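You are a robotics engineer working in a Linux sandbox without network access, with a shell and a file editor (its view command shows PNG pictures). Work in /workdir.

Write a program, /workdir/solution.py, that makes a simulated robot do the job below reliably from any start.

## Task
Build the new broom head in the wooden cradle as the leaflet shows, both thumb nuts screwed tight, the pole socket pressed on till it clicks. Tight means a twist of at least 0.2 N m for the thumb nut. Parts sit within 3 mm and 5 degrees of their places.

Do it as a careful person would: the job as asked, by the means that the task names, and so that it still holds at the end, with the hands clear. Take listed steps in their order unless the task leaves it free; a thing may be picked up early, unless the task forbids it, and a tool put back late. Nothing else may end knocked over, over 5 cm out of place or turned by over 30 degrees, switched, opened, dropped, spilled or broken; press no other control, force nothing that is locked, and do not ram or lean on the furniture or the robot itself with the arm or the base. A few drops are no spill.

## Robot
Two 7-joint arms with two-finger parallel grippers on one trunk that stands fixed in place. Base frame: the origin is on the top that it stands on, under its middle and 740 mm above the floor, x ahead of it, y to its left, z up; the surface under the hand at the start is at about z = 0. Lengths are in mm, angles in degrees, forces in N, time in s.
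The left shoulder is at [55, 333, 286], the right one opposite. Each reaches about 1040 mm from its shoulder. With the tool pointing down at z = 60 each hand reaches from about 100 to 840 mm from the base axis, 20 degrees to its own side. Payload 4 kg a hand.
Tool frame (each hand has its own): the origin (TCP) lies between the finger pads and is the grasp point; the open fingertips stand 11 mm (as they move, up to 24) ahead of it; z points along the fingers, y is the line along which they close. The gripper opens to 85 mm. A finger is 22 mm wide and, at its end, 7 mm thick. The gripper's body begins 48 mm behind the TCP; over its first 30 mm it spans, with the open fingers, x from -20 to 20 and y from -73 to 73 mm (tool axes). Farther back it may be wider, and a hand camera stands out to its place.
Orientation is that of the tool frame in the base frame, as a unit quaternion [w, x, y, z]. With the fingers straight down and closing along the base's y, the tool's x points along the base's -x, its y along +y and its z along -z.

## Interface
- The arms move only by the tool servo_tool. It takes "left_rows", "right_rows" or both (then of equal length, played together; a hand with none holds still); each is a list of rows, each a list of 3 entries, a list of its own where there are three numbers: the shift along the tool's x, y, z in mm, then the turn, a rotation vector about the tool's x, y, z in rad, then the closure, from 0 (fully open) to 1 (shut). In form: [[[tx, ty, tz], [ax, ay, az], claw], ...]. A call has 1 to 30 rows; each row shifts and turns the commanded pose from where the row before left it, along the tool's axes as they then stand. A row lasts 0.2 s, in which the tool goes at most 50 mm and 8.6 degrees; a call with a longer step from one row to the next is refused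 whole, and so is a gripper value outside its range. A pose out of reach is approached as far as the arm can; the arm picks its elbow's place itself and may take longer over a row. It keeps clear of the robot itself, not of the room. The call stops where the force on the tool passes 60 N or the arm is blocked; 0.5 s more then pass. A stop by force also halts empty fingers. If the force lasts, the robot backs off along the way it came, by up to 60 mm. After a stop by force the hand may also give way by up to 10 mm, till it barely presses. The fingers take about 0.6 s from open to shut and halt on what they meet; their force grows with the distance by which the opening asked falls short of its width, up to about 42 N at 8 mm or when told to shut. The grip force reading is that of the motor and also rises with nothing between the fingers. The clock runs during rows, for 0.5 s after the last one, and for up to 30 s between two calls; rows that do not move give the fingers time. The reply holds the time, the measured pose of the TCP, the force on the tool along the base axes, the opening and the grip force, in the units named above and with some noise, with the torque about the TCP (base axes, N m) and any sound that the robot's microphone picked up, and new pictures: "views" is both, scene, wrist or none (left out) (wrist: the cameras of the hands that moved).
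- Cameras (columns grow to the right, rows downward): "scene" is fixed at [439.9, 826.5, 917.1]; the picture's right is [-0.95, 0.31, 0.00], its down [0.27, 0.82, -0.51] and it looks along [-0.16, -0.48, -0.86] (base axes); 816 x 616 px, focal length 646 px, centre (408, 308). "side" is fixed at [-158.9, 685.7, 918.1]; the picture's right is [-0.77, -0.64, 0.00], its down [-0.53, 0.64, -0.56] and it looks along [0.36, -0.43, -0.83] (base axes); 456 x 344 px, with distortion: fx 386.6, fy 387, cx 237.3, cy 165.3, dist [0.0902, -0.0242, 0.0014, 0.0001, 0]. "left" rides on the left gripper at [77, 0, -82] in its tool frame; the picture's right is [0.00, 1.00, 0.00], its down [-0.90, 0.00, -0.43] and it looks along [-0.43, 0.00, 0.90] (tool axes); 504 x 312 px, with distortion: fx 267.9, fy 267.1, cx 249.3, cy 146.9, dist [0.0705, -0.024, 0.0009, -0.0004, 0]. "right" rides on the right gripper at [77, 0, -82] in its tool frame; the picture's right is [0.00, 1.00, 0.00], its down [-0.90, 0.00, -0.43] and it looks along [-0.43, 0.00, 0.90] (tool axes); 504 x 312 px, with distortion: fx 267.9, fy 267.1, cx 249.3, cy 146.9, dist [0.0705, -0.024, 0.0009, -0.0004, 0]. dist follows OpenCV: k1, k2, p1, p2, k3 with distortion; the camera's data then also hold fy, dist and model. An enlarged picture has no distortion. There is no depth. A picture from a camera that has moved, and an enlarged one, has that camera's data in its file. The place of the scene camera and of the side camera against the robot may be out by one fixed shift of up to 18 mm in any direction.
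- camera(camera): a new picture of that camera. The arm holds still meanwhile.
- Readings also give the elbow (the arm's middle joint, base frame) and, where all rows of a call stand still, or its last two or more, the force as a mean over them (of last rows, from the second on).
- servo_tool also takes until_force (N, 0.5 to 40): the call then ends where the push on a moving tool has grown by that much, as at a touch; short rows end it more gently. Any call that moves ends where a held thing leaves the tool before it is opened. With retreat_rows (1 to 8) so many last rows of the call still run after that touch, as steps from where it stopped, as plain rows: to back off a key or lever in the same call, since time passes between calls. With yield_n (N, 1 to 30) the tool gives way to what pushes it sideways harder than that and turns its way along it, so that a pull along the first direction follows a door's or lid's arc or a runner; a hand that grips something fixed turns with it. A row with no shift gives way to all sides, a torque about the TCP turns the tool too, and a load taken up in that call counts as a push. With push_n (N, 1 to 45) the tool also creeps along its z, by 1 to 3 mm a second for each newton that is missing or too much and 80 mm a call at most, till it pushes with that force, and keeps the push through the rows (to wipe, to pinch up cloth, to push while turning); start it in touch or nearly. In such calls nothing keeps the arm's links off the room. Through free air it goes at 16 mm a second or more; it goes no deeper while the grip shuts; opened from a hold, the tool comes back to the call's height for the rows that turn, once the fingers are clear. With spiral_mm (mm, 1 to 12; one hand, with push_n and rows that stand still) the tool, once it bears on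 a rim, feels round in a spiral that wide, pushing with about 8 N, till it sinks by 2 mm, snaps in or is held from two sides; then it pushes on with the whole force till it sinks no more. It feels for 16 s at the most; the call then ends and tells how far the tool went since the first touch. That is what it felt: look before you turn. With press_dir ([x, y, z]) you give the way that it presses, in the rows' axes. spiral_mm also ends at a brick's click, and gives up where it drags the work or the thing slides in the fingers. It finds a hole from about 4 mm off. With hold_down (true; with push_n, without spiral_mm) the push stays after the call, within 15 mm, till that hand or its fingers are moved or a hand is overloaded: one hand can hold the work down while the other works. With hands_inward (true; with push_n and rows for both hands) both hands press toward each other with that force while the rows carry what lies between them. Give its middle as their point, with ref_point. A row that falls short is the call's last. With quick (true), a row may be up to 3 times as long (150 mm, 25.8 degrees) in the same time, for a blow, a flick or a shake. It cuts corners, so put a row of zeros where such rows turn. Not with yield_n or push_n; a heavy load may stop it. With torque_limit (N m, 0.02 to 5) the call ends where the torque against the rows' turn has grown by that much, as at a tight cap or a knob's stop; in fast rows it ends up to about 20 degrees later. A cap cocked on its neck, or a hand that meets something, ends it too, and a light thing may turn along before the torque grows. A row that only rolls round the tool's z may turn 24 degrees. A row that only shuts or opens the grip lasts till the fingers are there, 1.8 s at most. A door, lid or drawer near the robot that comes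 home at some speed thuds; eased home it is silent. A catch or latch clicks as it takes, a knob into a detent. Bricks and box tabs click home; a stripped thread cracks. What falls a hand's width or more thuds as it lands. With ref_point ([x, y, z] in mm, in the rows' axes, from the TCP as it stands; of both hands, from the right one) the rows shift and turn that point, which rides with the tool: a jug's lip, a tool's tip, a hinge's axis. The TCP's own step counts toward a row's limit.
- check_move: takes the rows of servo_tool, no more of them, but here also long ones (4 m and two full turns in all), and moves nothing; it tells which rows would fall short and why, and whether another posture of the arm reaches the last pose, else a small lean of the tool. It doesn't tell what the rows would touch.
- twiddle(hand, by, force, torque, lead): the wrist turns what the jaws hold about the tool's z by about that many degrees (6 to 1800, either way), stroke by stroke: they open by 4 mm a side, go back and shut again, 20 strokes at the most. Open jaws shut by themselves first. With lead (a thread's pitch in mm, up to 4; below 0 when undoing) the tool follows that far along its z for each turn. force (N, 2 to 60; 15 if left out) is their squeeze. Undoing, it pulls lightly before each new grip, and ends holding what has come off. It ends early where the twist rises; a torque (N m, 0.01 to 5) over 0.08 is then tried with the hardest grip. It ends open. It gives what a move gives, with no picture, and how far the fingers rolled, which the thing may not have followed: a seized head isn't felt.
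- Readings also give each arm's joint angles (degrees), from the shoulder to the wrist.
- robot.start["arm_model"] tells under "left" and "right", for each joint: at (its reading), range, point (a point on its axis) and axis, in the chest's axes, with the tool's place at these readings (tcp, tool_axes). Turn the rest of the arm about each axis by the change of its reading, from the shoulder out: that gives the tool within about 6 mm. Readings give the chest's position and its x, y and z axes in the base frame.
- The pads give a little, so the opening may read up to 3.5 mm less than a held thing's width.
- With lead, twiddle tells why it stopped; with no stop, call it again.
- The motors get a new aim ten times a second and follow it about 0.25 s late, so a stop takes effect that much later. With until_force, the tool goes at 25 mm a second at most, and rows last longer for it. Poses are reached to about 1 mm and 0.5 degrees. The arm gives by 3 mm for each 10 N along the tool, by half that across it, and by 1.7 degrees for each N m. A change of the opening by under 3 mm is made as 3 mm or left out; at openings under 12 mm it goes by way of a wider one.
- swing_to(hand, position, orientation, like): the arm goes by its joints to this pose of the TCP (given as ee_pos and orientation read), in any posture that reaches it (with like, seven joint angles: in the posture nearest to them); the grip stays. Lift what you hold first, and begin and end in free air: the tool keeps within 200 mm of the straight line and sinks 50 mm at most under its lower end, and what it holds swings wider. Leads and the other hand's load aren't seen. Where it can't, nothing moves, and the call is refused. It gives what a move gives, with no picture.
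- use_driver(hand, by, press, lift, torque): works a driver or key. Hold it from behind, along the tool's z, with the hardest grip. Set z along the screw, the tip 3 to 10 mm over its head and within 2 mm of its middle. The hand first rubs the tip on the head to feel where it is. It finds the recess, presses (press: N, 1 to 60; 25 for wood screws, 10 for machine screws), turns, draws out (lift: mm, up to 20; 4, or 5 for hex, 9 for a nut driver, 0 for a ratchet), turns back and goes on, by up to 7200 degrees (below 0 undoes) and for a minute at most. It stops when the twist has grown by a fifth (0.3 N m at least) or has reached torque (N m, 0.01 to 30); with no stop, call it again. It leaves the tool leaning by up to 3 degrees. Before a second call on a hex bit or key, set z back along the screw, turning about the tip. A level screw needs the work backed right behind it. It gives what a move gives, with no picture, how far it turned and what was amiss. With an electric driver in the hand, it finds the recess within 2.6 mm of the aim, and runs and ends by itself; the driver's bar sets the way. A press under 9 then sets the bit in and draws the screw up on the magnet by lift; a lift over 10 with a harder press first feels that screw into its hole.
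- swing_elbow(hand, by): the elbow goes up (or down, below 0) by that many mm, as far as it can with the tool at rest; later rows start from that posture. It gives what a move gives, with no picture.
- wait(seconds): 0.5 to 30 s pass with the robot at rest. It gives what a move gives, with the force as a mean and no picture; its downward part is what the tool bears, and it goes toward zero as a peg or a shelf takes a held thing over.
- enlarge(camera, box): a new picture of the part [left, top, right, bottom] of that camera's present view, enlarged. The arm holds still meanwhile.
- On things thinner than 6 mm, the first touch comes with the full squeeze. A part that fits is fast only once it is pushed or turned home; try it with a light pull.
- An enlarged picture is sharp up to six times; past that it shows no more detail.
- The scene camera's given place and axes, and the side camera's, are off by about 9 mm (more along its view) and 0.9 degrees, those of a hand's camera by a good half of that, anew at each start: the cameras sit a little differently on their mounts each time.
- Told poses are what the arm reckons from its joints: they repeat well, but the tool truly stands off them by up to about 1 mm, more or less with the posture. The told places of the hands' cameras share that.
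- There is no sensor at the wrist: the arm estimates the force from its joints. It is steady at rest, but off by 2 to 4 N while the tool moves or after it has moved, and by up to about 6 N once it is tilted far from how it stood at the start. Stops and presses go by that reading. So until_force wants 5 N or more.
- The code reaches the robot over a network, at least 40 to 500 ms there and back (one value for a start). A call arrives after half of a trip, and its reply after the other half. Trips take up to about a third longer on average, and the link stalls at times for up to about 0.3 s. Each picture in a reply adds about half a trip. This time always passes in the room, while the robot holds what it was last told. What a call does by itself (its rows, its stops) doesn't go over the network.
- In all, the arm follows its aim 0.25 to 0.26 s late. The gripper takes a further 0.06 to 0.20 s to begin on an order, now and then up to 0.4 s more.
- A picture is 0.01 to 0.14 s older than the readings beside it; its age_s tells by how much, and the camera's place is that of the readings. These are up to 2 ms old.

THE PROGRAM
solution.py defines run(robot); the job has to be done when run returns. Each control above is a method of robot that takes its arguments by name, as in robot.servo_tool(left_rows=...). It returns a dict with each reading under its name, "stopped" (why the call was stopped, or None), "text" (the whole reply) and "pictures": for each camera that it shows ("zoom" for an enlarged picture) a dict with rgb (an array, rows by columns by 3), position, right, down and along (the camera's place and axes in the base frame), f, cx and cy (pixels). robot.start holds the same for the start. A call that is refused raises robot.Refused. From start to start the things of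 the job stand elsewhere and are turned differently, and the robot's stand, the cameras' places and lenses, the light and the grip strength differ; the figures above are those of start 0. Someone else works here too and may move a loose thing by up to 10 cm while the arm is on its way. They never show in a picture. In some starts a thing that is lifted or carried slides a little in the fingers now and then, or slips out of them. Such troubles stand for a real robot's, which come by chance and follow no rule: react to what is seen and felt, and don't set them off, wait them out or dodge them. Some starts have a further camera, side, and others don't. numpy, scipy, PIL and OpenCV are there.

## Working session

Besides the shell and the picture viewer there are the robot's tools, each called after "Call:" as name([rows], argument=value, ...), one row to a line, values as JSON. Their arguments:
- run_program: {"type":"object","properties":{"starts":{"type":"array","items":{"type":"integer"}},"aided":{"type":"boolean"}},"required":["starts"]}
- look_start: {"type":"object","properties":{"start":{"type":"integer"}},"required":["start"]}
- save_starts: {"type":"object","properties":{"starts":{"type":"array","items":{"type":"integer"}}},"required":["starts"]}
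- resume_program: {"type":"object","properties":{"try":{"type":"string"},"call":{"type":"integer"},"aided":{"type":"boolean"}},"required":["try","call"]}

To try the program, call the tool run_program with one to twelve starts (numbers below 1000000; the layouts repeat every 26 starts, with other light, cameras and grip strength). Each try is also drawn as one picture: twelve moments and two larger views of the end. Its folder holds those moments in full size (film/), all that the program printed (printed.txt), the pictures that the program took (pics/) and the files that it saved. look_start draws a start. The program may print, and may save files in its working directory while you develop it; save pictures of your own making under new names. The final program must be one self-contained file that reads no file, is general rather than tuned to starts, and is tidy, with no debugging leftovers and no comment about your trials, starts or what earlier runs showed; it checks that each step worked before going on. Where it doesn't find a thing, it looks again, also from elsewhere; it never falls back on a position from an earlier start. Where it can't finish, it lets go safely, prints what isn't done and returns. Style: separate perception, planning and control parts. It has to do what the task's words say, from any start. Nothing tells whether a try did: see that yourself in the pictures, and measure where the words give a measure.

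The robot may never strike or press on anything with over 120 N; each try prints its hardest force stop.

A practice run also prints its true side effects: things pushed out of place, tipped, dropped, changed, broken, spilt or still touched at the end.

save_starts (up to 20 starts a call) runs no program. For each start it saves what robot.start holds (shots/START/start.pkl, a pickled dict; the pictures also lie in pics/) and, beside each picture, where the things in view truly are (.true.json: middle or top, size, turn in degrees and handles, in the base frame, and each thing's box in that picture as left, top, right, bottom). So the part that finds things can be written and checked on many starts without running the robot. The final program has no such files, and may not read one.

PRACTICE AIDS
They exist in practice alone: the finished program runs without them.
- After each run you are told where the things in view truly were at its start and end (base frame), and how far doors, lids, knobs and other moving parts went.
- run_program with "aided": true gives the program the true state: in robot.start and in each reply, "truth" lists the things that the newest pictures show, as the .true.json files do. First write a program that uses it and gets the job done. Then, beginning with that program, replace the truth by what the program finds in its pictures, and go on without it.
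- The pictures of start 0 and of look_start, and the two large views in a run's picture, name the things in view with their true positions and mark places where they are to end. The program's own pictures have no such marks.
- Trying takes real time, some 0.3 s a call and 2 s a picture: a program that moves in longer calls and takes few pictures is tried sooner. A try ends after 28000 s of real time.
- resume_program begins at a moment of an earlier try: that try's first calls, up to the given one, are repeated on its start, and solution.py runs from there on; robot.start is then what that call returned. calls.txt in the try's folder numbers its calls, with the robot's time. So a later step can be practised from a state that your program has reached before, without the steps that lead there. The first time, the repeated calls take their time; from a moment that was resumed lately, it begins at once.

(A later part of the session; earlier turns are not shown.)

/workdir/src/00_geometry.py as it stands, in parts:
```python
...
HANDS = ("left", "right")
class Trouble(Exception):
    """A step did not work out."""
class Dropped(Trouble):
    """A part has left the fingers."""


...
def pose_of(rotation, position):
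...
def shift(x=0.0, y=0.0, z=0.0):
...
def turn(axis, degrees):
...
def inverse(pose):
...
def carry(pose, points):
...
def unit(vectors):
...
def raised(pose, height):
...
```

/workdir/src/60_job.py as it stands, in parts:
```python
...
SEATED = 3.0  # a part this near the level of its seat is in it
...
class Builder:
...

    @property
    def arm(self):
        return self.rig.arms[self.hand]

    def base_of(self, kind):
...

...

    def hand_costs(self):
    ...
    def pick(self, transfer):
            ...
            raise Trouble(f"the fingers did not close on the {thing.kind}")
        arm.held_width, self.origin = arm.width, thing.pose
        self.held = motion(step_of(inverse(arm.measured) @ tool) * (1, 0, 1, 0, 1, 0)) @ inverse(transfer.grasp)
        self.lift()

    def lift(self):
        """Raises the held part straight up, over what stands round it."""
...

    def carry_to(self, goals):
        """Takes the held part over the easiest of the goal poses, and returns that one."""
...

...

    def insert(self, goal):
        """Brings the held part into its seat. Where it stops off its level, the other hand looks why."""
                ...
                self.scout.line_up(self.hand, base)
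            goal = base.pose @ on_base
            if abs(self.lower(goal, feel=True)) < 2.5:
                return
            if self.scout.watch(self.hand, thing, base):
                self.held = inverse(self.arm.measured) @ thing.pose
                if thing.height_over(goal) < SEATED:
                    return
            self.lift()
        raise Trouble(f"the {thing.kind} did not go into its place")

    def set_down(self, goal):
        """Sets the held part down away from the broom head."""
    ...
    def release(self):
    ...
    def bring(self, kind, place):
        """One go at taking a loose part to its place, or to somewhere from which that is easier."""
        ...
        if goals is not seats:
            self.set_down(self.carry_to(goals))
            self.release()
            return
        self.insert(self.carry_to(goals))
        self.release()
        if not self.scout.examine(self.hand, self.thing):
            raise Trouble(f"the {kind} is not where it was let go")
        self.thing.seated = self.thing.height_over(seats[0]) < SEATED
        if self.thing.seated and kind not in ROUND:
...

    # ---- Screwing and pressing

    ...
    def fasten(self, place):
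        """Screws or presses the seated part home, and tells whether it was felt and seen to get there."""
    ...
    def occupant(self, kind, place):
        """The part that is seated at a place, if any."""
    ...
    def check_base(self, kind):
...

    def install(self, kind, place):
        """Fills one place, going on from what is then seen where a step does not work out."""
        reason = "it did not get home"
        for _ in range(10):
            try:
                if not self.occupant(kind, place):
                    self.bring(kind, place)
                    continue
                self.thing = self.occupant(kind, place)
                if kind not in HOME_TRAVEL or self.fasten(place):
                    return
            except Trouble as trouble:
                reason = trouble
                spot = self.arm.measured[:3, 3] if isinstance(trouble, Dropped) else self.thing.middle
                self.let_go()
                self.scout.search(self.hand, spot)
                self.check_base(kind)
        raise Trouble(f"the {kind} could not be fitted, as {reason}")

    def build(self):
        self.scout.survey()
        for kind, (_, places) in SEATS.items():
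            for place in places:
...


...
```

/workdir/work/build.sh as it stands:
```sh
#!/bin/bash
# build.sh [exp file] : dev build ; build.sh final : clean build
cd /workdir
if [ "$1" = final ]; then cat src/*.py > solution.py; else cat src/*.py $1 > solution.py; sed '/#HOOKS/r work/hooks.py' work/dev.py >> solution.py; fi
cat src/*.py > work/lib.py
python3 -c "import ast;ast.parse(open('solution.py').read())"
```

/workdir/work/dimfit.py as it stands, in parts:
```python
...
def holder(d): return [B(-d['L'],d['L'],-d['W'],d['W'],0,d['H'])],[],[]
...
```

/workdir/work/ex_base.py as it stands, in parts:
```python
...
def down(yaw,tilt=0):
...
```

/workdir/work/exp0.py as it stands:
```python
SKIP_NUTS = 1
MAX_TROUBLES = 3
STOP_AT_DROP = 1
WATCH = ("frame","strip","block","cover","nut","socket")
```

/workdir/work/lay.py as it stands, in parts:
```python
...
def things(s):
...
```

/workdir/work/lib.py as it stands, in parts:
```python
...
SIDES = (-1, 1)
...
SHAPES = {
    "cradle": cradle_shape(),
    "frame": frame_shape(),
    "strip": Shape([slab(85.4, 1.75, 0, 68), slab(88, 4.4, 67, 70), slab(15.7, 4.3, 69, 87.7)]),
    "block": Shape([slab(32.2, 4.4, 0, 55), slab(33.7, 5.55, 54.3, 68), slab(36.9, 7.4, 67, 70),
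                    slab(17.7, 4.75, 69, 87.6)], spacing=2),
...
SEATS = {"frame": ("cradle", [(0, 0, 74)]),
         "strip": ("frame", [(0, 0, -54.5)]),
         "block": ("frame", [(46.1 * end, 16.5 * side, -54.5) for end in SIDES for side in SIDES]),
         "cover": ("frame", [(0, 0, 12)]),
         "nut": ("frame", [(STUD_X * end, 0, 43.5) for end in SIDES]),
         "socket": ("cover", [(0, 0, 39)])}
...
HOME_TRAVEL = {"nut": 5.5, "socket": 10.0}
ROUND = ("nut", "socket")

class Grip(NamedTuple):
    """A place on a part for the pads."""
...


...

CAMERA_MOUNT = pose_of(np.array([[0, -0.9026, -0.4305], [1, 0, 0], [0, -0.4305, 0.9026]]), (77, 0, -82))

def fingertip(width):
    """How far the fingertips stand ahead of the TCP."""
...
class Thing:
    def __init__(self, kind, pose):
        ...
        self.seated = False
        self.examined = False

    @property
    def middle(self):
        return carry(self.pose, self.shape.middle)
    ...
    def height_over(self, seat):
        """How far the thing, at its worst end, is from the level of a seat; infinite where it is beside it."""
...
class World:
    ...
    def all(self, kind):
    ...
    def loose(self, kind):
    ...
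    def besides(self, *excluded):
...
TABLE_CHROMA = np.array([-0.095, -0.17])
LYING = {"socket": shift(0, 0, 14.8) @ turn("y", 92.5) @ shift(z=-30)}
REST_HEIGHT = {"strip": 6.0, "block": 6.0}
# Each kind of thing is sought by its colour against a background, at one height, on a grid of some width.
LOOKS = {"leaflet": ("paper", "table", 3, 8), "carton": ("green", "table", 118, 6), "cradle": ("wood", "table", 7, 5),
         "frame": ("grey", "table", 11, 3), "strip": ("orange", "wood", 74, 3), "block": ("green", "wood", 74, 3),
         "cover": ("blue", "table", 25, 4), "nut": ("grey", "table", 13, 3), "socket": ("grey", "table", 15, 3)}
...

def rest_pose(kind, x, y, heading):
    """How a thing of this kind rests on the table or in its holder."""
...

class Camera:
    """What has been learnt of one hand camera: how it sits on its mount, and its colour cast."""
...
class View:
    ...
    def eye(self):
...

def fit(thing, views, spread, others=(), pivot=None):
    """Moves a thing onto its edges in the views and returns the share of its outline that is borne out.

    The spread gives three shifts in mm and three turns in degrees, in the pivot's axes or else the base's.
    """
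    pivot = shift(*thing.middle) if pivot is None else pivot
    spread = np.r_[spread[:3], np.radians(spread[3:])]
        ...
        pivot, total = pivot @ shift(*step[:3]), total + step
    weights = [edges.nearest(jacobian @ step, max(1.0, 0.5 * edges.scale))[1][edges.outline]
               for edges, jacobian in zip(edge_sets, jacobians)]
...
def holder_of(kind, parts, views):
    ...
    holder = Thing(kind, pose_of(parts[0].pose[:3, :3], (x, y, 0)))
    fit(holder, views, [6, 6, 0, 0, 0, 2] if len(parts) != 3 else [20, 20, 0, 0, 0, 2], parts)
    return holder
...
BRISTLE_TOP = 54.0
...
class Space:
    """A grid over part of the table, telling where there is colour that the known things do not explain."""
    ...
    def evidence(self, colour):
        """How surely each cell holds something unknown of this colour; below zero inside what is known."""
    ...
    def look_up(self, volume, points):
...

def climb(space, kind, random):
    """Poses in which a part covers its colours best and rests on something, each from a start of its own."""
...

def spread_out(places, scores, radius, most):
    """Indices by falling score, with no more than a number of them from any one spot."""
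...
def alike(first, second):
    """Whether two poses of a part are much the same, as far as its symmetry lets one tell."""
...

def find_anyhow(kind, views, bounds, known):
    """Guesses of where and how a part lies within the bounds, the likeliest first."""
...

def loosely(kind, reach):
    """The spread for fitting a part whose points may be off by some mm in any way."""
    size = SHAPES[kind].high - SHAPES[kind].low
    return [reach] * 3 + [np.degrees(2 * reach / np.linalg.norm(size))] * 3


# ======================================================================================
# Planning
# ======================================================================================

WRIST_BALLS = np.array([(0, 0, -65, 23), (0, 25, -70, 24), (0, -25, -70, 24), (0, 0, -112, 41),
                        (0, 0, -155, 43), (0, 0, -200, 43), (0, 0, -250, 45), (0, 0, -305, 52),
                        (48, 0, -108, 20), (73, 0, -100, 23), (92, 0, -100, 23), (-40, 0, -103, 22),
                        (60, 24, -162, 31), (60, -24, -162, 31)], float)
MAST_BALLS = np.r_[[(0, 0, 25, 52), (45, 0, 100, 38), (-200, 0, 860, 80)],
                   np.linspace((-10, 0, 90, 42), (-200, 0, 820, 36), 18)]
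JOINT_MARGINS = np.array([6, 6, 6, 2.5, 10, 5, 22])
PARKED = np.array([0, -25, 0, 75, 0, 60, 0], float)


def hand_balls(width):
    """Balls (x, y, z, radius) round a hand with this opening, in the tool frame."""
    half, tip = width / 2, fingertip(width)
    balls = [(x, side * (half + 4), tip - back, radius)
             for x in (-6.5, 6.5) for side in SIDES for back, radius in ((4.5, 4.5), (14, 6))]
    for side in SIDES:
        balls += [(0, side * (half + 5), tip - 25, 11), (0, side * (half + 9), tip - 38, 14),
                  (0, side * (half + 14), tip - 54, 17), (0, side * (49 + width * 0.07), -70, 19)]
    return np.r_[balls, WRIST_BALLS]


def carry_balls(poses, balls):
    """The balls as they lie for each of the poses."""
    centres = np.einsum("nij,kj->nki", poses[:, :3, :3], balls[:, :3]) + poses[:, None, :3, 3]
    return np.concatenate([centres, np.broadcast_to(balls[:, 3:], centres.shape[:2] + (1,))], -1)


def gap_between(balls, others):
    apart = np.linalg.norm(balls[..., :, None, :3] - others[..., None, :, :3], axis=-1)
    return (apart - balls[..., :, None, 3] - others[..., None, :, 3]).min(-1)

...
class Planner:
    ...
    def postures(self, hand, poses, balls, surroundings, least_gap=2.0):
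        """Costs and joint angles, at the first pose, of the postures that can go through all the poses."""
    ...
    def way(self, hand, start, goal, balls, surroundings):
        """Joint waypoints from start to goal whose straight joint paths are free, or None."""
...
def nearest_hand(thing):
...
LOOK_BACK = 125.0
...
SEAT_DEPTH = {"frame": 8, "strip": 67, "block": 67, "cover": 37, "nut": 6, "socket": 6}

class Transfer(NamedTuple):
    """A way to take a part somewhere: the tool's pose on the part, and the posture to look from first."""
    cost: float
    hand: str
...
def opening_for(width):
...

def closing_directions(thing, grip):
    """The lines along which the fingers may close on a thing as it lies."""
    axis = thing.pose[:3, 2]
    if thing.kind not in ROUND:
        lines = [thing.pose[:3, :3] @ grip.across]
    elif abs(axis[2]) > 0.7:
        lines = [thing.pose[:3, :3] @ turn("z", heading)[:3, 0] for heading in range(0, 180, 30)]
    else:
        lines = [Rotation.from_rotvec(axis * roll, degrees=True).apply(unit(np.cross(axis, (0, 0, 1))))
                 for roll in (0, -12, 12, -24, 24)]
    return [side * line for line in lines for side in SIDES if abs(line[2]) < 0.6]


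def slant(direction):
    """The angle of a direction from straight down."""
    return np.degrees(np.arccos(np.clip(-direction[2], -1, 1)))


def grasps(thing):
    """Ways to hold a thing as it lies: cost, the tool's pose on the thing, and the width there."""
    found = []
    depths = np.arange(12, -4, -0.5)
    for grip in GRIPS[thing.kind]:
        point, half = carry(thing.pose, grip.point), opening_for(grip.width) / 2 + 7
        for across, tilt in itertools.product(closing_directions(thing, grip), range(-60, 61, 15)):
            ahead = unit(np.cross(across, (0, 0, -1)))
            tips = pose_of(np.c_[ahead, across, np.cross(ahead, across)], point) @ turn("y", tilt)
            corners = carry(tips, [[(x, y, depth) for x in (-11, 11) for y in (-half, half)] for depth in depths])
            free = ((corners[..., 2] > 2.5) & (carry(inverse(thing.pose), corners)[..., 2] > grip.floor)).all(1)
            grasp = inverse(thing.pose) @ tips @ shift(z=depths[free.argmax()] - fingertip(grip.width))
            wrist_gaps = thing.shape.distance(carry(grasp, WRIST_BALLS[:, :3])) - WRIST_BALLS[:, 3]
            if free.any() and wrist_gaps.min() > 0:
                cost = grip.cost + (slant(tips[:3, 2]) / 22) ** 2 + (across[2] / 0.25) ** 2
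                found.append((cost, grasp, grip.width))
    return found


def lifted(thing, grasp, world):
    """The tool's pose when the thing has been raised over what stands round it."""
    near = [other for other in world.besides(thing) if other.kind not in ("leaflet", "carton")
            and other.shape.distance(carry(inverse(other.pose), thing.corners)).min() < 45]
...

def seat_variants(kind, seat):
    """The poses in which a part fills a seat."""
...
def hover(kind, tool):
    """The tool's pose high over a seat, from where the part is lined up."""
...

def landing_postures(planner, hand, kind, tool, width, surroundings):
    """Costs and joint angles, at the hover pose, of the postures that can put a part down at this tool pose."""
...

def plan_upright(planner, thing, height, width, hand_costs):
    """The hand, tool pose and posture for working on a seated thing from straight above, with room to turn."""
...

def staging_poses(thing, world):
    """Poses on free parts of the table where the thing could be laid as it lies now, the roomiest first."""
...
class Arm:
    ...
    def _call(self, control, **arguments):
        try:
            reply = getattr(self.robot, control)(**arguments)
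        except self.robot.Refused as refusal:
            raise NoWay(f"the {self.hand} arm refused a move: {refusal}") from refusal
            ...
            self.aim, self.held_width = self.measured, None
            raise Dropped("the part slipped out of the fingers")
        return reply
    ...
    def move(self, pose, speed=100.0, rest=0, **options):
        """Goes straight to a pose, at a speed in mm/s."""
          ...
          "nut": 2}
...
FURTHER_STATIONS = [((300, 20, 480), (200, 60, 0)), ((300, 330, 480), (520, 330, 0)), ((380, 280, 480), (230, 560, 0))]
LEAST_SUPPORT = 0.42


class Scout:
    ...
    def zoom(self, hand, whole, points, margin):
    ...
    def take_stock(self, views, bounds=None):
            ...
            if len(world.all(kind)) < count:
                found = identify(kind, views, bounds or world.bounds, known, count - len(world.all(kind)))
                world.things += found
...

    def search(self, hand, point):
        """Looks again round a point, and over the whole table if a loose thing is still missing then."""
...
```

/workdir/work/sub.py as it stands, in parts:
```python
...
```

```bash
cd /workdir/work; python3 - <<'E'
from sub import *
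# ---- parts
cut('10','class Grip(NamedTuple)','CAMERA_MOUNT','''# The ways a thing can rest on the table, as rolls about its length; it starts in the first.
ROLLS = {"frame": (0, 90, 127), "cover": (0, 90, 139), "strip": (0, 87.7), "block": (0, 87.4),
         "nut": (0, 90, 180), "socket": (92.5, 0, 180)}
IN_HOLDER = {"strip": 6.0, "block": 6.0}
ALONG, ACROSS, UPWARD = np.eye(3)


def rest_pose(kind, x, y, heading, roll=None):
    """How a thing of this kind rests with its middle over a point, on the table or upright in its holder."""
    roll = ROLLS.get(kind, [0])[0] if roll is None else roll
    pose = turn("z", heading) @ turn("x", roll) @ shift(*-SHAPES[kind].middle)
    height = IN_HOLDER.get(kind, 0.0) if roll == 0 else 0.0
    return shift(x, y, height - carry(pose, SHAPES[kind].corners)[:, 2].min()) @ pose


class Grip(NamedTuple):
    """A place on a part for the pads."""
    point: tuple
    width: float
    floor: float = -np.inf  # a grip that can seat the part keeps the fingertips above this height on it
    cost: float = 0.0
    closing: np.ndarray = ACROSS
    offsets: tuple = (0,)  # how far to the side of the point the middle of the pads may lie


GRIPS = {"frame": [Grip((x, 0, 6), 56, 2.5, abs(x) / 20) for x in (0, -35, 35)],
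         "strip": [Grip((0, 0, 80), 8.8, 72.5)],
         "block": [Grip((0, 0, 80), 9.9, 72.5)],
         "cover": [Grip((x, 0, 14), 56, 4, abs(x) / 20) for x in (0, -35, 35)],
         "nut": [Grip((0, 0, 9), 26.8, 2.5)],
         "socket": [Grip((0, 0, 24), 30, 4)]}
LOOSELY = (0, -3, 3, -6, 6)
# Further grips, for a part that has fallen.
RESCUE_GRIPS = {
    "frame": [Grip((x, y, 5.9), 11.8, cost=2 + abs(x) / 20, closing=UPWARD) for x in (0, -50, 50) for y in (-24, 24)],
    "cover": [Grip((x, y, 13), 25.9, cost=2, closing=UPWARD) for x in (-35, 35) for y in (-24, 24)],
    "strip": [Grip((0, 0, 78.5), 31.4, 71.5, 2, ALONG, LOOSELY)]
             + [Grip((x, 0, z), width, cost=5) for x in (-45, 0, 45) for z, width in ((12, 3.5), (68, 8.8))],
    "block": [Grip((0, 0, 78.5), 35.4, 71.5, 2, ALONG, LOOSELY), Grip((0, 0, 66), 73.8, cost=4, closing=ALONG),
              Grip((0, 0, 28), 64.4, cost=4, closing=ALONG), Grip((0, 0, 25), 8.8, cost=5)],
    "nut": [Grip((0, 0, 9), 26.8, 2.5, 1, offsets=LOOSELY[1:]), Grip((0, 0, 8), 26.8, cost=2, offsets=LOOSELY)],
    "socket": [Grip((0, 0, 24), 30, cost=2), Grip((0, 0, 45), 28.4, 4, 2)]}

''')
sub('10','        self.examined = False\n','        self.examined = False\n        self.handled = False\n        self.fallen = False\n')
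sub('10','''    @property
    def bounds(self):
        return 30, self.back + 25, self.right - 60, self.left + 60
''','''    def bounds(self, point=(0, 0), reach=np.inf):
        """The part of the table (x0, x1, y0, y1) within reach of a point."""
        x, y = point[:2]
        return (max(30, x - reach), min(self.back + 25, x + reach),
                max(self.right - 60, y - reach), min(self.left + 60, y + reach))
''')
# ---- perception
sub('20','''LYING = {"socket": shift(0, 0, 14.8) @ turn("y", 92.5) @ shift(z=-30)}
REST_HEIGHT = {"strip": 6.0, "block": 6.0}
''','')
cut('20','def rest_pose(','class Camera','')
sub('20','''    fit(holder, views, [6, 6, 0, 0, 0, 2] if len(parts) != 3 else [20, 20, 0, 0, 0, 2], parts)''',
'''    full = kind == "strip holder" or len(parts) == 4
    fit(holder, views, [6, 6, 0, 0, 0, 2] if full else [52, 30, 0, 0, 0, 2], parts, holder.pose)''')
cut('25','def climb(','def spread_out','''class Seeker:
    """Rates and improves poses of a part by how well it covers its colours and rests on something."""

    def __init__(self, space, kind):
        self.space, self.shape = space, SHAPES[kind]
        self.random = np.random.default_rng(len(space.views))
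        points = self.shape.points - 1.5 * unit(self.shape.first_normals + self.shape.second_normals)
        points = self.random.permutation(points)[:90]
        dark = (points[:, 2] < BRISTLE_TOP) & (kind == "block")
        layers = [(space.evidence(colour), chosen) for colour, chosen in ((LOOKS[kind][0], ~dark), ("black", dark))
                  if chosen.any()]
        self.evidence, self.members = zip(*layers)
        self.volumes = self.evidence
        self.points = points - self.shape.middle

    def rate(self, spins, middles):
        placed = np.einsum("nij,kj->nki", spins, self.points) + middles[:, None]
        shares = [self.space.look_up(volume, placed[:, chosen]).mean(1)
                  for volume, chosen in zip(self.volumes, self.members)]
        return np.mean(shares, 0) - 0.02 * self.space.look_up(self.space.clearance, placed).min(1)

    def climb(self):
        """The poses that a random search ends at, from many starts; the best first."""
        random, radius = self.random, np.linalg.norm(self.points, axis=1).max()
        liking = np.maximum(gaussian_filter(self.evidence[0], 1), 0).ravel().astype(float) ** 6 + 1e-30
        spins = Rotation.random(20000, random_state=random).as_matrix()
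        anchors = self.space.grid.reshape(-1, 3)[random.choice(len(liking), len(spins), p=liking / liking.sum())]
        middles = anchors - np.einsum("nij,nj->ni", spins, random.choice(self.points[self.members[0]], len(spins)))
        for blur, count, step in ((2.0, 600, 10), (1.2, 300, 5), (0.6, 200, 2.5)):
            self.volumes = [gaussian_filter(volume, blur) for volume in self.evidence]
            scores = self.rate(spins, middles)
            kept = spread_out(middles, scores, radius, count // 4)[:count]
            spins, middles, scores = spins[kept], middles[kept], scores[kept]
            for _ in range(70):
                size = step * random.uniform(0.2, 1, (len(kept), 1))
                tried = Rotation.from_rotvec(size / radius * random.normal(size=middles.shape)).as_matrix() @ spins
                moved = middles + 0.6 * size * random.normal(size=middles.shape)
                rated = self.rate(tried, moved)
                better = rated > scores
                spins[better], middles[better], scores[better] = tried[better], moved[better], rated[better]
        return [pose_of(spins[i], middles[i]) @ shift(*-self.shape.middle) for i in np.argsort(-scores)]


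''')
cut('25','def find_anyhow(',None,'''def loosely(kind, reach):
    """The spread for fitting a part whose points may be off by some mm in any way."""
    size = SHAPES[kind].high - SHAPES[kind].low
    return [reach] * 3 + [np.degrees(2 * reach / np.linalg.norm(size))] * 3


def find_anyhow(kind, views, bounds, known, likely):
    """Guesses of where and how a part lies, within the bounds or in one of the likely poses; the best first."""
    seeker, guesses = Seeker(Space(views, bounds, known), kind), []
    for pose in [*likely, *seeker.climb()]:
        guess = Thing(kind, pose)
        guess.score = seeker.rate(pose[None, :3, :3], guess.middle[None])[0]
        near = [other for other in guesses if np.linalg.norm(other.middle - guess.middle) < 40]
        if guess.score > 0.02 and len(guesses) < 24 and len(near) < 8 and not any(alike(guess, each) for each in near):
            guesses.append(guess)
    for guess in guesses:
        guess.score = np.sqrt(guess.score) * fit(guess, views, loosely(kind, 4), known)
    return sorted(guesses, key=lambda guess: -guess.score)


def resting_like(thing):
    """The thing in each way that it could rest on the table, where it is and in line with it."""
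    length = np.cross(UPWARD, thing.pose[:3, 2]) if thing.kind in ROUND else thing.pose[:3, 0]
    heading = np.degrees(np.arctan2(length[1], length[0]))
    return [Thing(thing.kind, rest_pose(thing.kind, *thing.middle[:2], heading + extra, roll))
            for roll in ROLLS[thing.kind] if roll or thing.kind not in IN_HOLDER
            for extra in ((0, 180) if roll % 180 else (0,))]


def pin_down(guesses, views, known):
    """Of some guesses of one part, their mirror images and the rests like them, the one best borne out."""
    kind, middle = guesses[0].kind, guesses[0].shape.middle
    flipped = [Thing(kind, guess.pose @ shift(*middle) @ turn("x", 180) @ shift(*-middle))
               for guess in guesses[:3] if kind in ROUND]
    rivals = []
    for guess in guesses[:6] + flipped:
        fit(guess, views, loosely(kind, 4), known)
        guess.score = fit(guess, views, loosely(kind, 1.5), known, inner=True)
        rivals.append(guess)
    for guess in [rest for guess in guesses[:2] for rest in resting_like(guess)]:
        fit(guess, views, [8, 8, 0, 0, 0, loosely(kind, 6)[5]], known)
        guess.score = fit(guess, views, [1.5, 1.5, 0.3, 0, 0, 1.5], known, inner=True) + 0.03
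        rivals.append(guess)
    return max(rivals, key=lambda guess: guess.score - 0.05 * sinks_in(guess, known))


def sinks_in(thing, known):
    """How far a thing would reach into the table or a solid part, beyond what a fit may be off."""
    points = carry(thing.pose, thing.shape.points)
    gaps = [other.shape.distance(carry(inverse(other.pose), points)).min()
            for other in known if other.kind != thing.kind + " holder" and SEATS[thing.kind][0] != other.kind]
    return max(0.0, -1.5 - min([points[:, 2].min(), *gaps]))


''')
sub('20','def fit(thing, views, spread, others=(), pivot=None):','def fit(thing, views, spread, others=(), pivot=None, inner=False):')
sub('20','''    The spread gives three shifts in mm and three turns in degrees, in the pivot's axes or else the base's.
''','''    The spread gives three shifts in mm and three turns in degrees, in the pivot's axes or else the base's.
    With inner, the share is that of all its visible edges.
''')
sub('20','[1][edges.outline]','[1][edges.outline | inner]')
# ---- grasps
cut('35','def closing_directions(','def seat_variants','''def closing_directions(thing, grip):
    """The lines along which the fingers may close on a thing as it lies."""
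    axis = thing.pose[:3, 2]
    if thing.kind not in ROUND:
        lines = [thing.pose[:3, :3] @ grip.closing]
    elif abs(axis[2]) > 0.7:
        lines = [thing.pose[:3, :3] @ turn("z", heading)[:3, 0] for heading in range(0, 180, 30)]
    else:
        lines = [Rotation.from_rotvec(axis * roll, degrees=True).apply(unit(np.cross(axis, UPWARD)))
                 for roll in (0, -12, 12, -24, 24)]
    return [side * line for line in lines for side in SIDES if abs(line[2]) < 0.8]


def slant(direction):
    """The angle of a direction from straight down."""
    return np.degrees(np.arccos(np.clip(-direction[2], -1, 1)))


def tip_corners(width):
    """The outer corners of the fingertips, opened for this width, about the middle between them."""
    return np.array([(x, side * (opening_for(width) / 2 + 7), 0) for x in (-11, 11) for side in SIDES])


def deepest(thing, grip, tips, supports):
    """How far the fingertips can go on from a pose without meeting the table, the thing or what it lies on."""
    depths = np.arange(12, -4, -0.5)
    corners = carry(tips, tip_corners(grip.width) + depths[:, None, None] * UPWARD)
    free = (corners[..., 2] > (1.8 if thing.fallen else 2.5)) & (carry(inverse(thing.pose), corners)[..., 2] > grip.floor)
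    for support in supports:
        free &= support.shape.distance(carry(inverse(support.pose), corners)) > 2.5
    pads = np.array(list(itertools.product((-11, 0, 11), (-grip.width / 2 - 1.5, grip.width / 2 + 1.5), range(-40, 1, 2))))
    for depth in depths[free.all(1)]:
        if thing.shape.distance(carry(inverse(thing.pose) @ tips @ shift(z=depth), pads)).min() > 0:
            return depth
    return None


def grasps(thing, world, seating):
    """Ways to hold a thing as it lies: cost, the tool's pose on the thing, and the width there."""
    found = []
    grips = GRIPS[thing.kind] + (RESCUE_GRIPS[thing.kind] if thing.fallen else [])
    supports = neighbours(thing, world, 5) if thing.fallen else []
    for grip in [grip for grip in grips if np.isfinite(grip.floor) or not seating]:
        for across, tilt, offset in itertools.product(closing_directions(thing, grip), range(-60, 61, 15), grip.offsets):
            ahead = unit(np.cross(across, -UPWARD))
            tips = (pose_of(np.c_[ahead, across, np.cross(ahead, across)], carry(thing.pose, grip.point))
                    @ turn("y", tilt) @ shift(offset))
            depth = deepest(thing, grip, tips, supports) if slant(tips[:3, 2]) < 65 else None
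            if depth is None:
                continue
            grasp = inverse(thing.pose) @ tips @ shift(z=depth - fingertip(grip.width))
            if (thing.shape.distance(carry(grasp, WRIST_BALLS[:, :3])) > WRIST_BALLS[:, 3]).all():
                cost = grip.cost + (slant(tips[:3, 2]) / 22) ** 2 + (across[2] / 0.25) ** 2
                found.append((cost + (max(3 - depth, 0) / 3) ** 2 + (offset / 8) ** 2, grasp, grip.width))
    return found


def neighbours(thing, world, reach):
    points = carry(thing.pose, thing.shape.points[::3])
    return [other for other in world.besides(thing) if other.kind not in ("leaflet", "carton")
            and other.shape.distance(carry(inverse(other.pose), points)).min() < reach]


def lift_way(thing, world):
    """The shifts that raise a thing over what stands round it, drawing it out first where that hangs over it."""
    near, points = neighbours(thing, world, 45), carry(thing.pose, thing.shape.points[::3])
    level = max([0.0] + [other.corners[:, 2].max() for other in near]) + 25
    rise = max(level - thing.corners[:, 2].min(), 40) * UPWARD

    def gap(way):
        moved = points + np.concatenate([np.linspace(first, last, 16) for first, last in way])[:, None]
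        return min([0.0] + [other.shape.distance(carry(inverse(other.pose), moved)).min() for other in near])

    if thing.fallen:
        allowed = gap([(0 * rise, 0 * rise)]) - 1.5
        for distance, heading in [(0, 0), *itertools.product(range(15, 91, 15), range(0, 360, 45))]:
            out = distance * turn("z", heading)[:3, 0] + 2 * UPWARD
            if gap([(2 * UPWARD, out), (out, out + rise)]) > allowed:
                return [2 * UPWARD, out, out + rise][0 if distance else 2:]
    return [rise]


''')
cut('35','def landing_postures(','def plan_upright','''def landing_slant(tool, width):
    """The slant of a hand that sets a part down; infinite where it is too flat or its fingers meet the table."""
    tips = carry(tool @ shift(z=fingertip(width)), tip_corners(width))
    return slant(tool[:3, 2]) if slant(tool[:3, 2]) < 70 and tips[:, 2].min() > 0.5 else np.inf


def landing_postures(planner, hand, kind, tool, width, surroundings):
    """Costs and joint angles, at the hover pose, of the postures that can put a part down at this tool pose."""
    lean = landing_slant(tool, width)
    if np.isinf(lean):
        return np.zeros(0), np.zeros((0, 7))
    poses = [hover(kind, tool), tool, tool @ shift(z=-LOOK_BACK)]
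    costs, joints = planner.postures(hand, poses, hand_balls(opening_for(width)), surroundings)
    return costs + (lean / 22) ** 2, joints


def plan_transfers(planner, thing, goals, hand_costs, seating):
    """The easiest ways to take a thing to one of the goal poses, the best first."""
    transfers, landing_costs = [], {}
    surroundings = {hand: planner.surroundings(hand, PARKED, [thing]) for hand in HANDS}
    lift = lift_way(thing, planner.world)

    def landing_cost(hand, tool, width):
        key = (hand, *np.round(tool * [5, 5, 5, 0.2]).flat)
        if key not in landing_costs:
            costs = landing_postures(planner, hand, thing.kind, tool, width, surroundings[hand])[0]
            landing_costs[key] = costs.min(initial=np.inf)
        return landing_costs[key]

    options = [(cost + (min(landing_slant(goal @ grasp, width) for goal in goals) / 22) ** 2, cost, grasp, width)
               for cost, grasp, width in grasps(thing, planner.world, seating)]
    for least, grasp_cost, grasp, width in sorted(options, key=lambda option: option[0])[:240]:
        if np.isinf(least) or len(transfers) > 2 and least > transfers[0].cost:
            break
        tool = thing.pose @ grasp
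        poses = [tool @ shift(z=-LOOK_BACK), tool, *(shift(*step) @ tool for step in lift)]
        for hand in HANDS:
            costs, joints = planner.postures(hand, poses, hand_balls(opening_for(width)), surroundings[hand])
            if len(costs):
                cost = (grasp_cost + hand_costs[hand] + costs.min()
                        + min(landing_cost(hand, goal @ grasp, width) for goal in goals))
                if np.isfinite(cost):
                    transfers.append(Transfer(cost, hand, grasp, width, joints[costs.argmin()]))
        transfers.sort(key=lambda transfer: transfer.cost)
    return transfers


''')
cut('35','def staging_poses(',None,'''def free_spots(thing, world):
    """Yields places on the table with room for a thing and a hand, the best first."""
    spots = np.array(list(itertools.product(range(280, 481, 40), range(-480, 481, 40), [20])), float)
    room = np.min([other.shape.distance(carry(inverse(other.pose), spots)) - 0.4 * other.shape.high[2]
                   for other in world.besides(thing)], 0)
    room = np.minimum.reduce([room, world.back - spots[:, 0] - 100, world.left - spots[:, 1] - 100,
                              spots[:, 1] - world.right - 100])
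    room -= np.linalg.norm(thing.shape.high - thing.shape.low) / 2
    for _ in range(3):
        x, y, _ = spots[(np.minimum(room, 120) - 0.1 * np.linalg.norm(spots - thing.middle, axis=1)).argmax()]
        yield x, y
        room[np.linalg.norm(spots[:, :2] - (x, y), axis=1) < 120] = -np.inf


def stagings(thing, world):
    """Yields poses on the table in which to let a thing go, each with the pose in which it then rests."""
    rolls = [(ROLLS[thing.kind][0],) * 2] if thing.kind not in IN_HOLDER else []
    rolls += TURNING_ROLLS[thing.kind] if thing.fallen else []
    for (x, y), heading, pair in itertools.product(free_spots(thing, world), (-90, -135, -45, 180, 0), rolls):
        yield [rest_pose(thing.kind, x, y, heading, roll) for roll in pair]


def plan_move(planner, thing, seats, hand_costs):
    """Transfers and their goals: to the seats, or else to a place on the table from which they are easier."""
    direct = plan_transfers(planner, thing, seats, hand_costs, True)
    limit = direct[0].cost - 6 if direct else np.inf
    if limit < (25 if thing.fallen else 10):
        return direct, seats
    start = thing.pose
    for let_go, rest in stagings(thing, planner.world):
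        goals = seat_variants(thing.kind, let_go)
        there = plan_transfers(planner, thing, goals, hand_costs, False)
        if there:
            thing.pose = rest
            onward = plan_transfers(planner, thing, seats, dict.fromkeys(HANDS, 0), True)
            thing.pose = start
            if onward and onward[0].cost < min(limit, 28 if thing.fallen else 13):
                return there, goals
    return direct, seats


''')
sub('35','''

class Transfer(''','''
# Rolls at which a fallen part is let go on the table so as to turn it, each with the roll at which it then rests.
TURNING_ROLLS = {"frame": [(-35, 0)], "cover": [(-35, 0)], "strip": [(87.7, 87.7)], "block": [(87.4, 87.4)],
                 "nut": [(90, 90)], "socket": [(0, 0)]}


class Transfer(''')
# ---- scout
sub('50','bounds or world.bounds,','bounds or world.bounds(),')
cut('50','    def search(self',None,'''    # ---- Things that are not where they were

    def missing(self, kind):
        return len(self.world.all(kind)) < COUNTS[kind]

    def search(self, hand, point):
        """Looks again round a point, and over the whole table if a loose thing is still missing then."""
        world = self.world
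        views = list(self.look_round(hand, np.r_[point[:2], 0], 430, 20, 3))
        for kind in SEATS:
            doubted = [thing for thing in world.loose(kind)
                       if not thing.fallen and np.linalg.norm(thing.middle[:2] - point[:2]) < 200]
            world.things = world.besides(*doubted, *(world.all(kind + " holder") if doubted else []))
        if set(self.take_stock(views, world.bounds(point, 260))) & set(SEATS):
            self.take_stock(self.overlook(FIRST_STATIONS + FURTHER_STATIONS, views))

    def make_sure(self, guess):
        """Looks closely at where a fallen part seems to be, and returns it as it lies, or None."""
        hand, known, views = nearest_hand(guess), self.world.things, []
        for whole in self.look_round(hand, guess.middle, 300, 45, 3, guess):
            views.append(self.zoom(hand, whole, guess.corners, 25))
        reach = np.linalg.norm(guess.shape.high - guess.shape.low) / 2 + 35
        guesses = views and find_anyhow(guess.kind, views, self.world.bounds(guess.middle, reach), known, [guess.pose])
        thing = pin_down([*guesses, guess], views, known)
        thing.fallen = thing.examined = True
        return thing if thing.score > FALLEN_SUPPORT else None

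    def find_fallen(self, hand, kind, point, likely):
        """Seeks a part that may lie anyhow or in one of the likely poses: round a point, then over the whole table."""
        world = self.world
        views = list(self.look_round(hand, np.r_[point[:2], 30], 430, 35, 3))
        for reach in (260, np.inf):
            if np.isinf(reach):
                self.overlook(FIRST_STATIONS + FURTHER_STATIONS, views)
            guesses = find_anyhow(kind, views, world.bounds(point, reach), world.things, likely)
            for _ in range(3):
                thing = guesses and self.make_sure(guesses[0])
                if thing:
                    world.things.append(thing)
                    return thing
                guesses = [guess for guess in guesses if np.linalg.norm(guess.middle - guesses[0].middle) > 50]
        return None


''')
sub('50','LEAST_SUPPORT = 0.42\n','LEAST_SUPPORT = 0.42\nFALLEN_SUPPORT = 0.5\n')
# ---- control
sub('00','''    """A part has left the fingers."""
''','''    """A part has left the fingers near a point."""

    def __init__(self, point):
        super().__init__("the part slipped out of the fingers")
        self.point = point
''')
sub('40','''        try:
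            reply = getattr(''','''        before = self.measured
        try:
            reply = getattr(''')
sub('40','raise Dropped("the part slipped out of the fingers")','raise Dropped((before + self.aim)[:3, 3] / 2)')
# ---- job
sub('60','        arm.held_width, self.origin = arm.width, thing.pose\n','        arm.held_width, self.origin, thing.handled = arm.width, thing.pose, True\n        lift = lift_way(thing, self.world)\n')
cut('60','''        self.lift()

    def lift(self):''','    def carry_to','''        self.lift(lift)

    def lift(self, way):
        """Raises the held part by the shifts of a way, gently at first."""
        arm, start = self.arm, self.arm.aim
        for step in way:
            gentle = start[:3, 3] + step - arm.aim[:3, 3]
            arm.move(shift(*gentle * min(1, 35 / np.linalg.norm(gentle))) @ arm.aim, speed=50)
            if np.linalg.norm(gentle) > 35:
                arm.move(shift(*step) @ start)
        self.thing.pose = arm.aim @ self.held

    def lift_clear(self):
        self.thing.pose = self.arm.aim @ self.held
        self.lift(lift_way(self.thing, self.world)[-1:] * UPWARD)

''')
s=open('/workdir/src/60_job.py').read().replace('self.lift()','self.lift_clear()');open('/workdir/src/60_job.py','w').write(s)
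sub('60','''            goal = base.pose @ on_base
            if abs(''','''            goal = base.pose @ on_base
            if thing.fallen:
                self.arm.move(raised(goal @ inverse(self.held), SEAT_DEPTH[thing.kind] + 22), speed=50)
                self.measure_hold(base)
            if abs(''')
sub('60','''            if self.scout.watch(self.hand, thing, base):
                self.held = inverse(self.arm.measured) @ thing.pose
                if thing.height_over(goal) < SEATED:
                    return
''','''            if self.measure_hold(base) and thing.height_over(goal) < SEATED:
                return
''')
sub('60','''    def insert(self''','''    def measure_hold(self, base):
        """Learns from the other hand's camera how the part now sits in the fingers; False where that sees nothing."""
        self.thing.pose = self.arm.measured @ self.held
        seen = self.scout.watch(self.hand, self.thing, base)
        self.held = inverse(self.arm.measured) @ self.thing.pose
        return seen

    def insert(self''')
sub('60','''            self.set_down(self.carry_to(goals))
            self.release()
            return
''','''            self.set_down(self.carry_to(goals))
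            self.release()
            if self.thing.fallen:
                self.find_again(kind, self.thing.middle, anyhow=True)
            return
''')
cut('60','        self.thing.seated = self.thing.height_over(seats[0])','    # ---- Screwing','''        self.note_seat(self.thing)

    def note_seat(self, thing):
        """Marks a part as seated if it was seen in one of its places."""
        for seat in [self.seat(thing.kind, place) for place in SEATS[thing.kind][1]]:
            if thing.height_over(seat) < SEATED:
                thing.seated = True
                if thing.kind not in ROUND:
                    thing.level(seat[2, 3])

    def find_again(self, kind, point, anyhow):
        """Looks for the part being worked on: as it stood at the start, or else however it may lie."""
        likely = [self.seat(kind, place) for place in SEATS[kind][1] if not self.occupant(kind, place)]
        if anyhow and self.thing in self.world.loose(kind):
            self.world.things.remove(self.thing)
            likely += [self.thing.pose] + ([self.origin] if self.thing.handled else [])
        else:
            self.scout.search(self.hand, point)
        if self.scout.missing(kind):
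            thing = self.scout.find_fallen(self.hand, kind, point, likely)
            if thing:
                self.note_seat(thing)

''')
cut('60','    def install(self','    def build(','''    def install(self, kind, place):
        """Fills one place, going on from what is then seen where a step does not work out."""
        troubles = []
        self.thing = None
        for _ in range(12):
            try:
                if not self.occupant(kind, place):
                    self.bring(kind, place)
                    continue
                self.thing = self.occupant(kind, place)
                if kind not in HOME_TRAVEL or self.fasten(place):
                    return
            except Trouble as trouble:
                troubles.append(trouble)
                thing = self.thing
                point = trouble.point if isinstance(trouble, Dropped) else (thing or self.base_of(kind)).middle
                self.let_go()
                self.find_again(kind, point, len(troubles) % 2 == 0 or bool(thing and (thing.handled or thing.fallen)))
                self.check_base(kind)
        raise Trouble(f"the {kind} could not be fitted" + (f": {troubles[-1]}" if troubles else ""))

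''')
E
./build.sh work/exp0.py; cat lw.py
```

```text
"""worlds from the truth of saved starts"""
from pv import *
def truth_world(s):
    st=pickle.load(open(f'/workdir/shots/{s}/start.pkl','rb'));seen={}
    for f in glob.glob(f'/workdir/shots/{s}/pics/*.true.json'):
        d=json.load(open(f))
        for t in (d if isinstance(d,list) else d['things']): seen[(t['name'],tuple(t['centre']))]=t
    w=World(st);w.floor=0
    for t in seen.values():
        if t['name'] in KIND: w.things.append(Thing(KIND[t['name']],rest_pose(KIND[t['name']],*t['centre'][:2],t.get('yaw',t.get('turn')))))
    return st,w
def full_world(s):
    st,w=truth_world(s)
    A=s in (0,2,4,8,9,10,16,17)
    c=w.all('carton')[0].middle[:2] if w.all('carton') else np.array([660,-130 if A else -530])
    if s==19: c=np.array([610,-480])
    if s==10: c=np.array([630,-200])
    if not w.all('carton'): w.things.append(Thing('carton',rest_pose('carton',*c,-96)))
    w.things.append(Thing('cradle',rest_pose('cradle',c[0]-360,c[1]+440,-90)))
    w.back=c[0]+80-25; w.right=c[1]-290+20; w.left=c[1]+1110-20
    return st,w
def seats(w,kind):
    base,places=SEATS[kind]
    b=[t for t in w.all(base) if t.seated or base=='cradle'][0]
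    return [b.pose@shift(*p) for p in places]
if __name__=='__main__':
  for s in range(20):
    st,w=full_world(s);pl=Planner(st,w);out=[];t0=time.time()
    for kind in SEATS:
        for seat in seats(w,kind):
            t=(w.loose(kind)or[None])[0]
            if t is None: out.append(kind+'?');continue
            goals=seat_variants(kind,seat);tr,g=plan_move(pl,t,goals,dict(left=0,right=0))
            if g is not goals: out.append(f'VIA{g[0][:2,3].round()}{yaw(g[0],kind):.0f}:{tr[0].hand[0]}{tr[0].cost:.1f}');t.pose=g[0];tr,g=plan_move(pl,t,goals,dict(left=0,right=0));assert g is goals
            if tr:
                b=tr[0];tilt=np.degrees(np.arccos(np.clip(-(t.pose@b.grasp)[2,2],-1,1)))
                out.append(f'{kind[:2]}:{b.hand[0]}{b.cost:.1f}'+(f'/{tilt:.0f}' if tilt>1 else ''))
            else: out.append(f'{kind}:NONE{t.middle[:2].round()}')
            t.pose=seat;t.seated=True
    print(s,*out,round(time.time()-t0))
```

```bash
cd /workdir; ls; wc -l src/*; ls work; cat work/build.sh; cat work/exp0.py
```

```text
pics
runs
shots
solution.py
src
start0
work
   196 src/00_geometry.py
   173 src/10_parts.py
   371 src/20_perception.py
   169 src/25_fallen.py
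   253 src/30_planning.py
   220 src/35_grasps.py
   167 src/40_control.py
   211 src/50_scout.py
   309 src/60_job.py
  2069 total
a.py
a.txt
all0.png
all1.png
b.py
build.sh
c.py
dev.py
df2.py
df3.py
dimfit.py
ev.py
ex_base.py
exp0.py
exp1.py
exp_close.py
exp_survey.py
fit1.pkl
fit2.pkl
hooks.py
ih.py
jumps.py
lay.png
lay.py
leaf.png
lib.py
lw.py
m.png
m1.png
m2.png
mont.py
ms.py
nn.py
pv.py
src_v1
st.py
sub.py
t1.py
tf.py
ti.py
ts.py
u.py
#!/bin/bash
# build.sh [exp file] : dev build ; build.sh final : clean build
cd /workdir
if [ "$1" = final ]; then cat src/*.py > solution.py; else cat src/*.py $1 > solution.py; sed '/#HOOKS/r work/hooks.py' work/dev.py >> solution.py; fi
cat src/*.py > work/lib.py
python3 -c "import ast;ast.parse(open('solution.py').read())"
SKIP_NUTS = 1
MAX_TROUBLES = 3
STOP_AT_DROP = 1
WATCH = ("frame","strip","block","cover","nut","socket")
```

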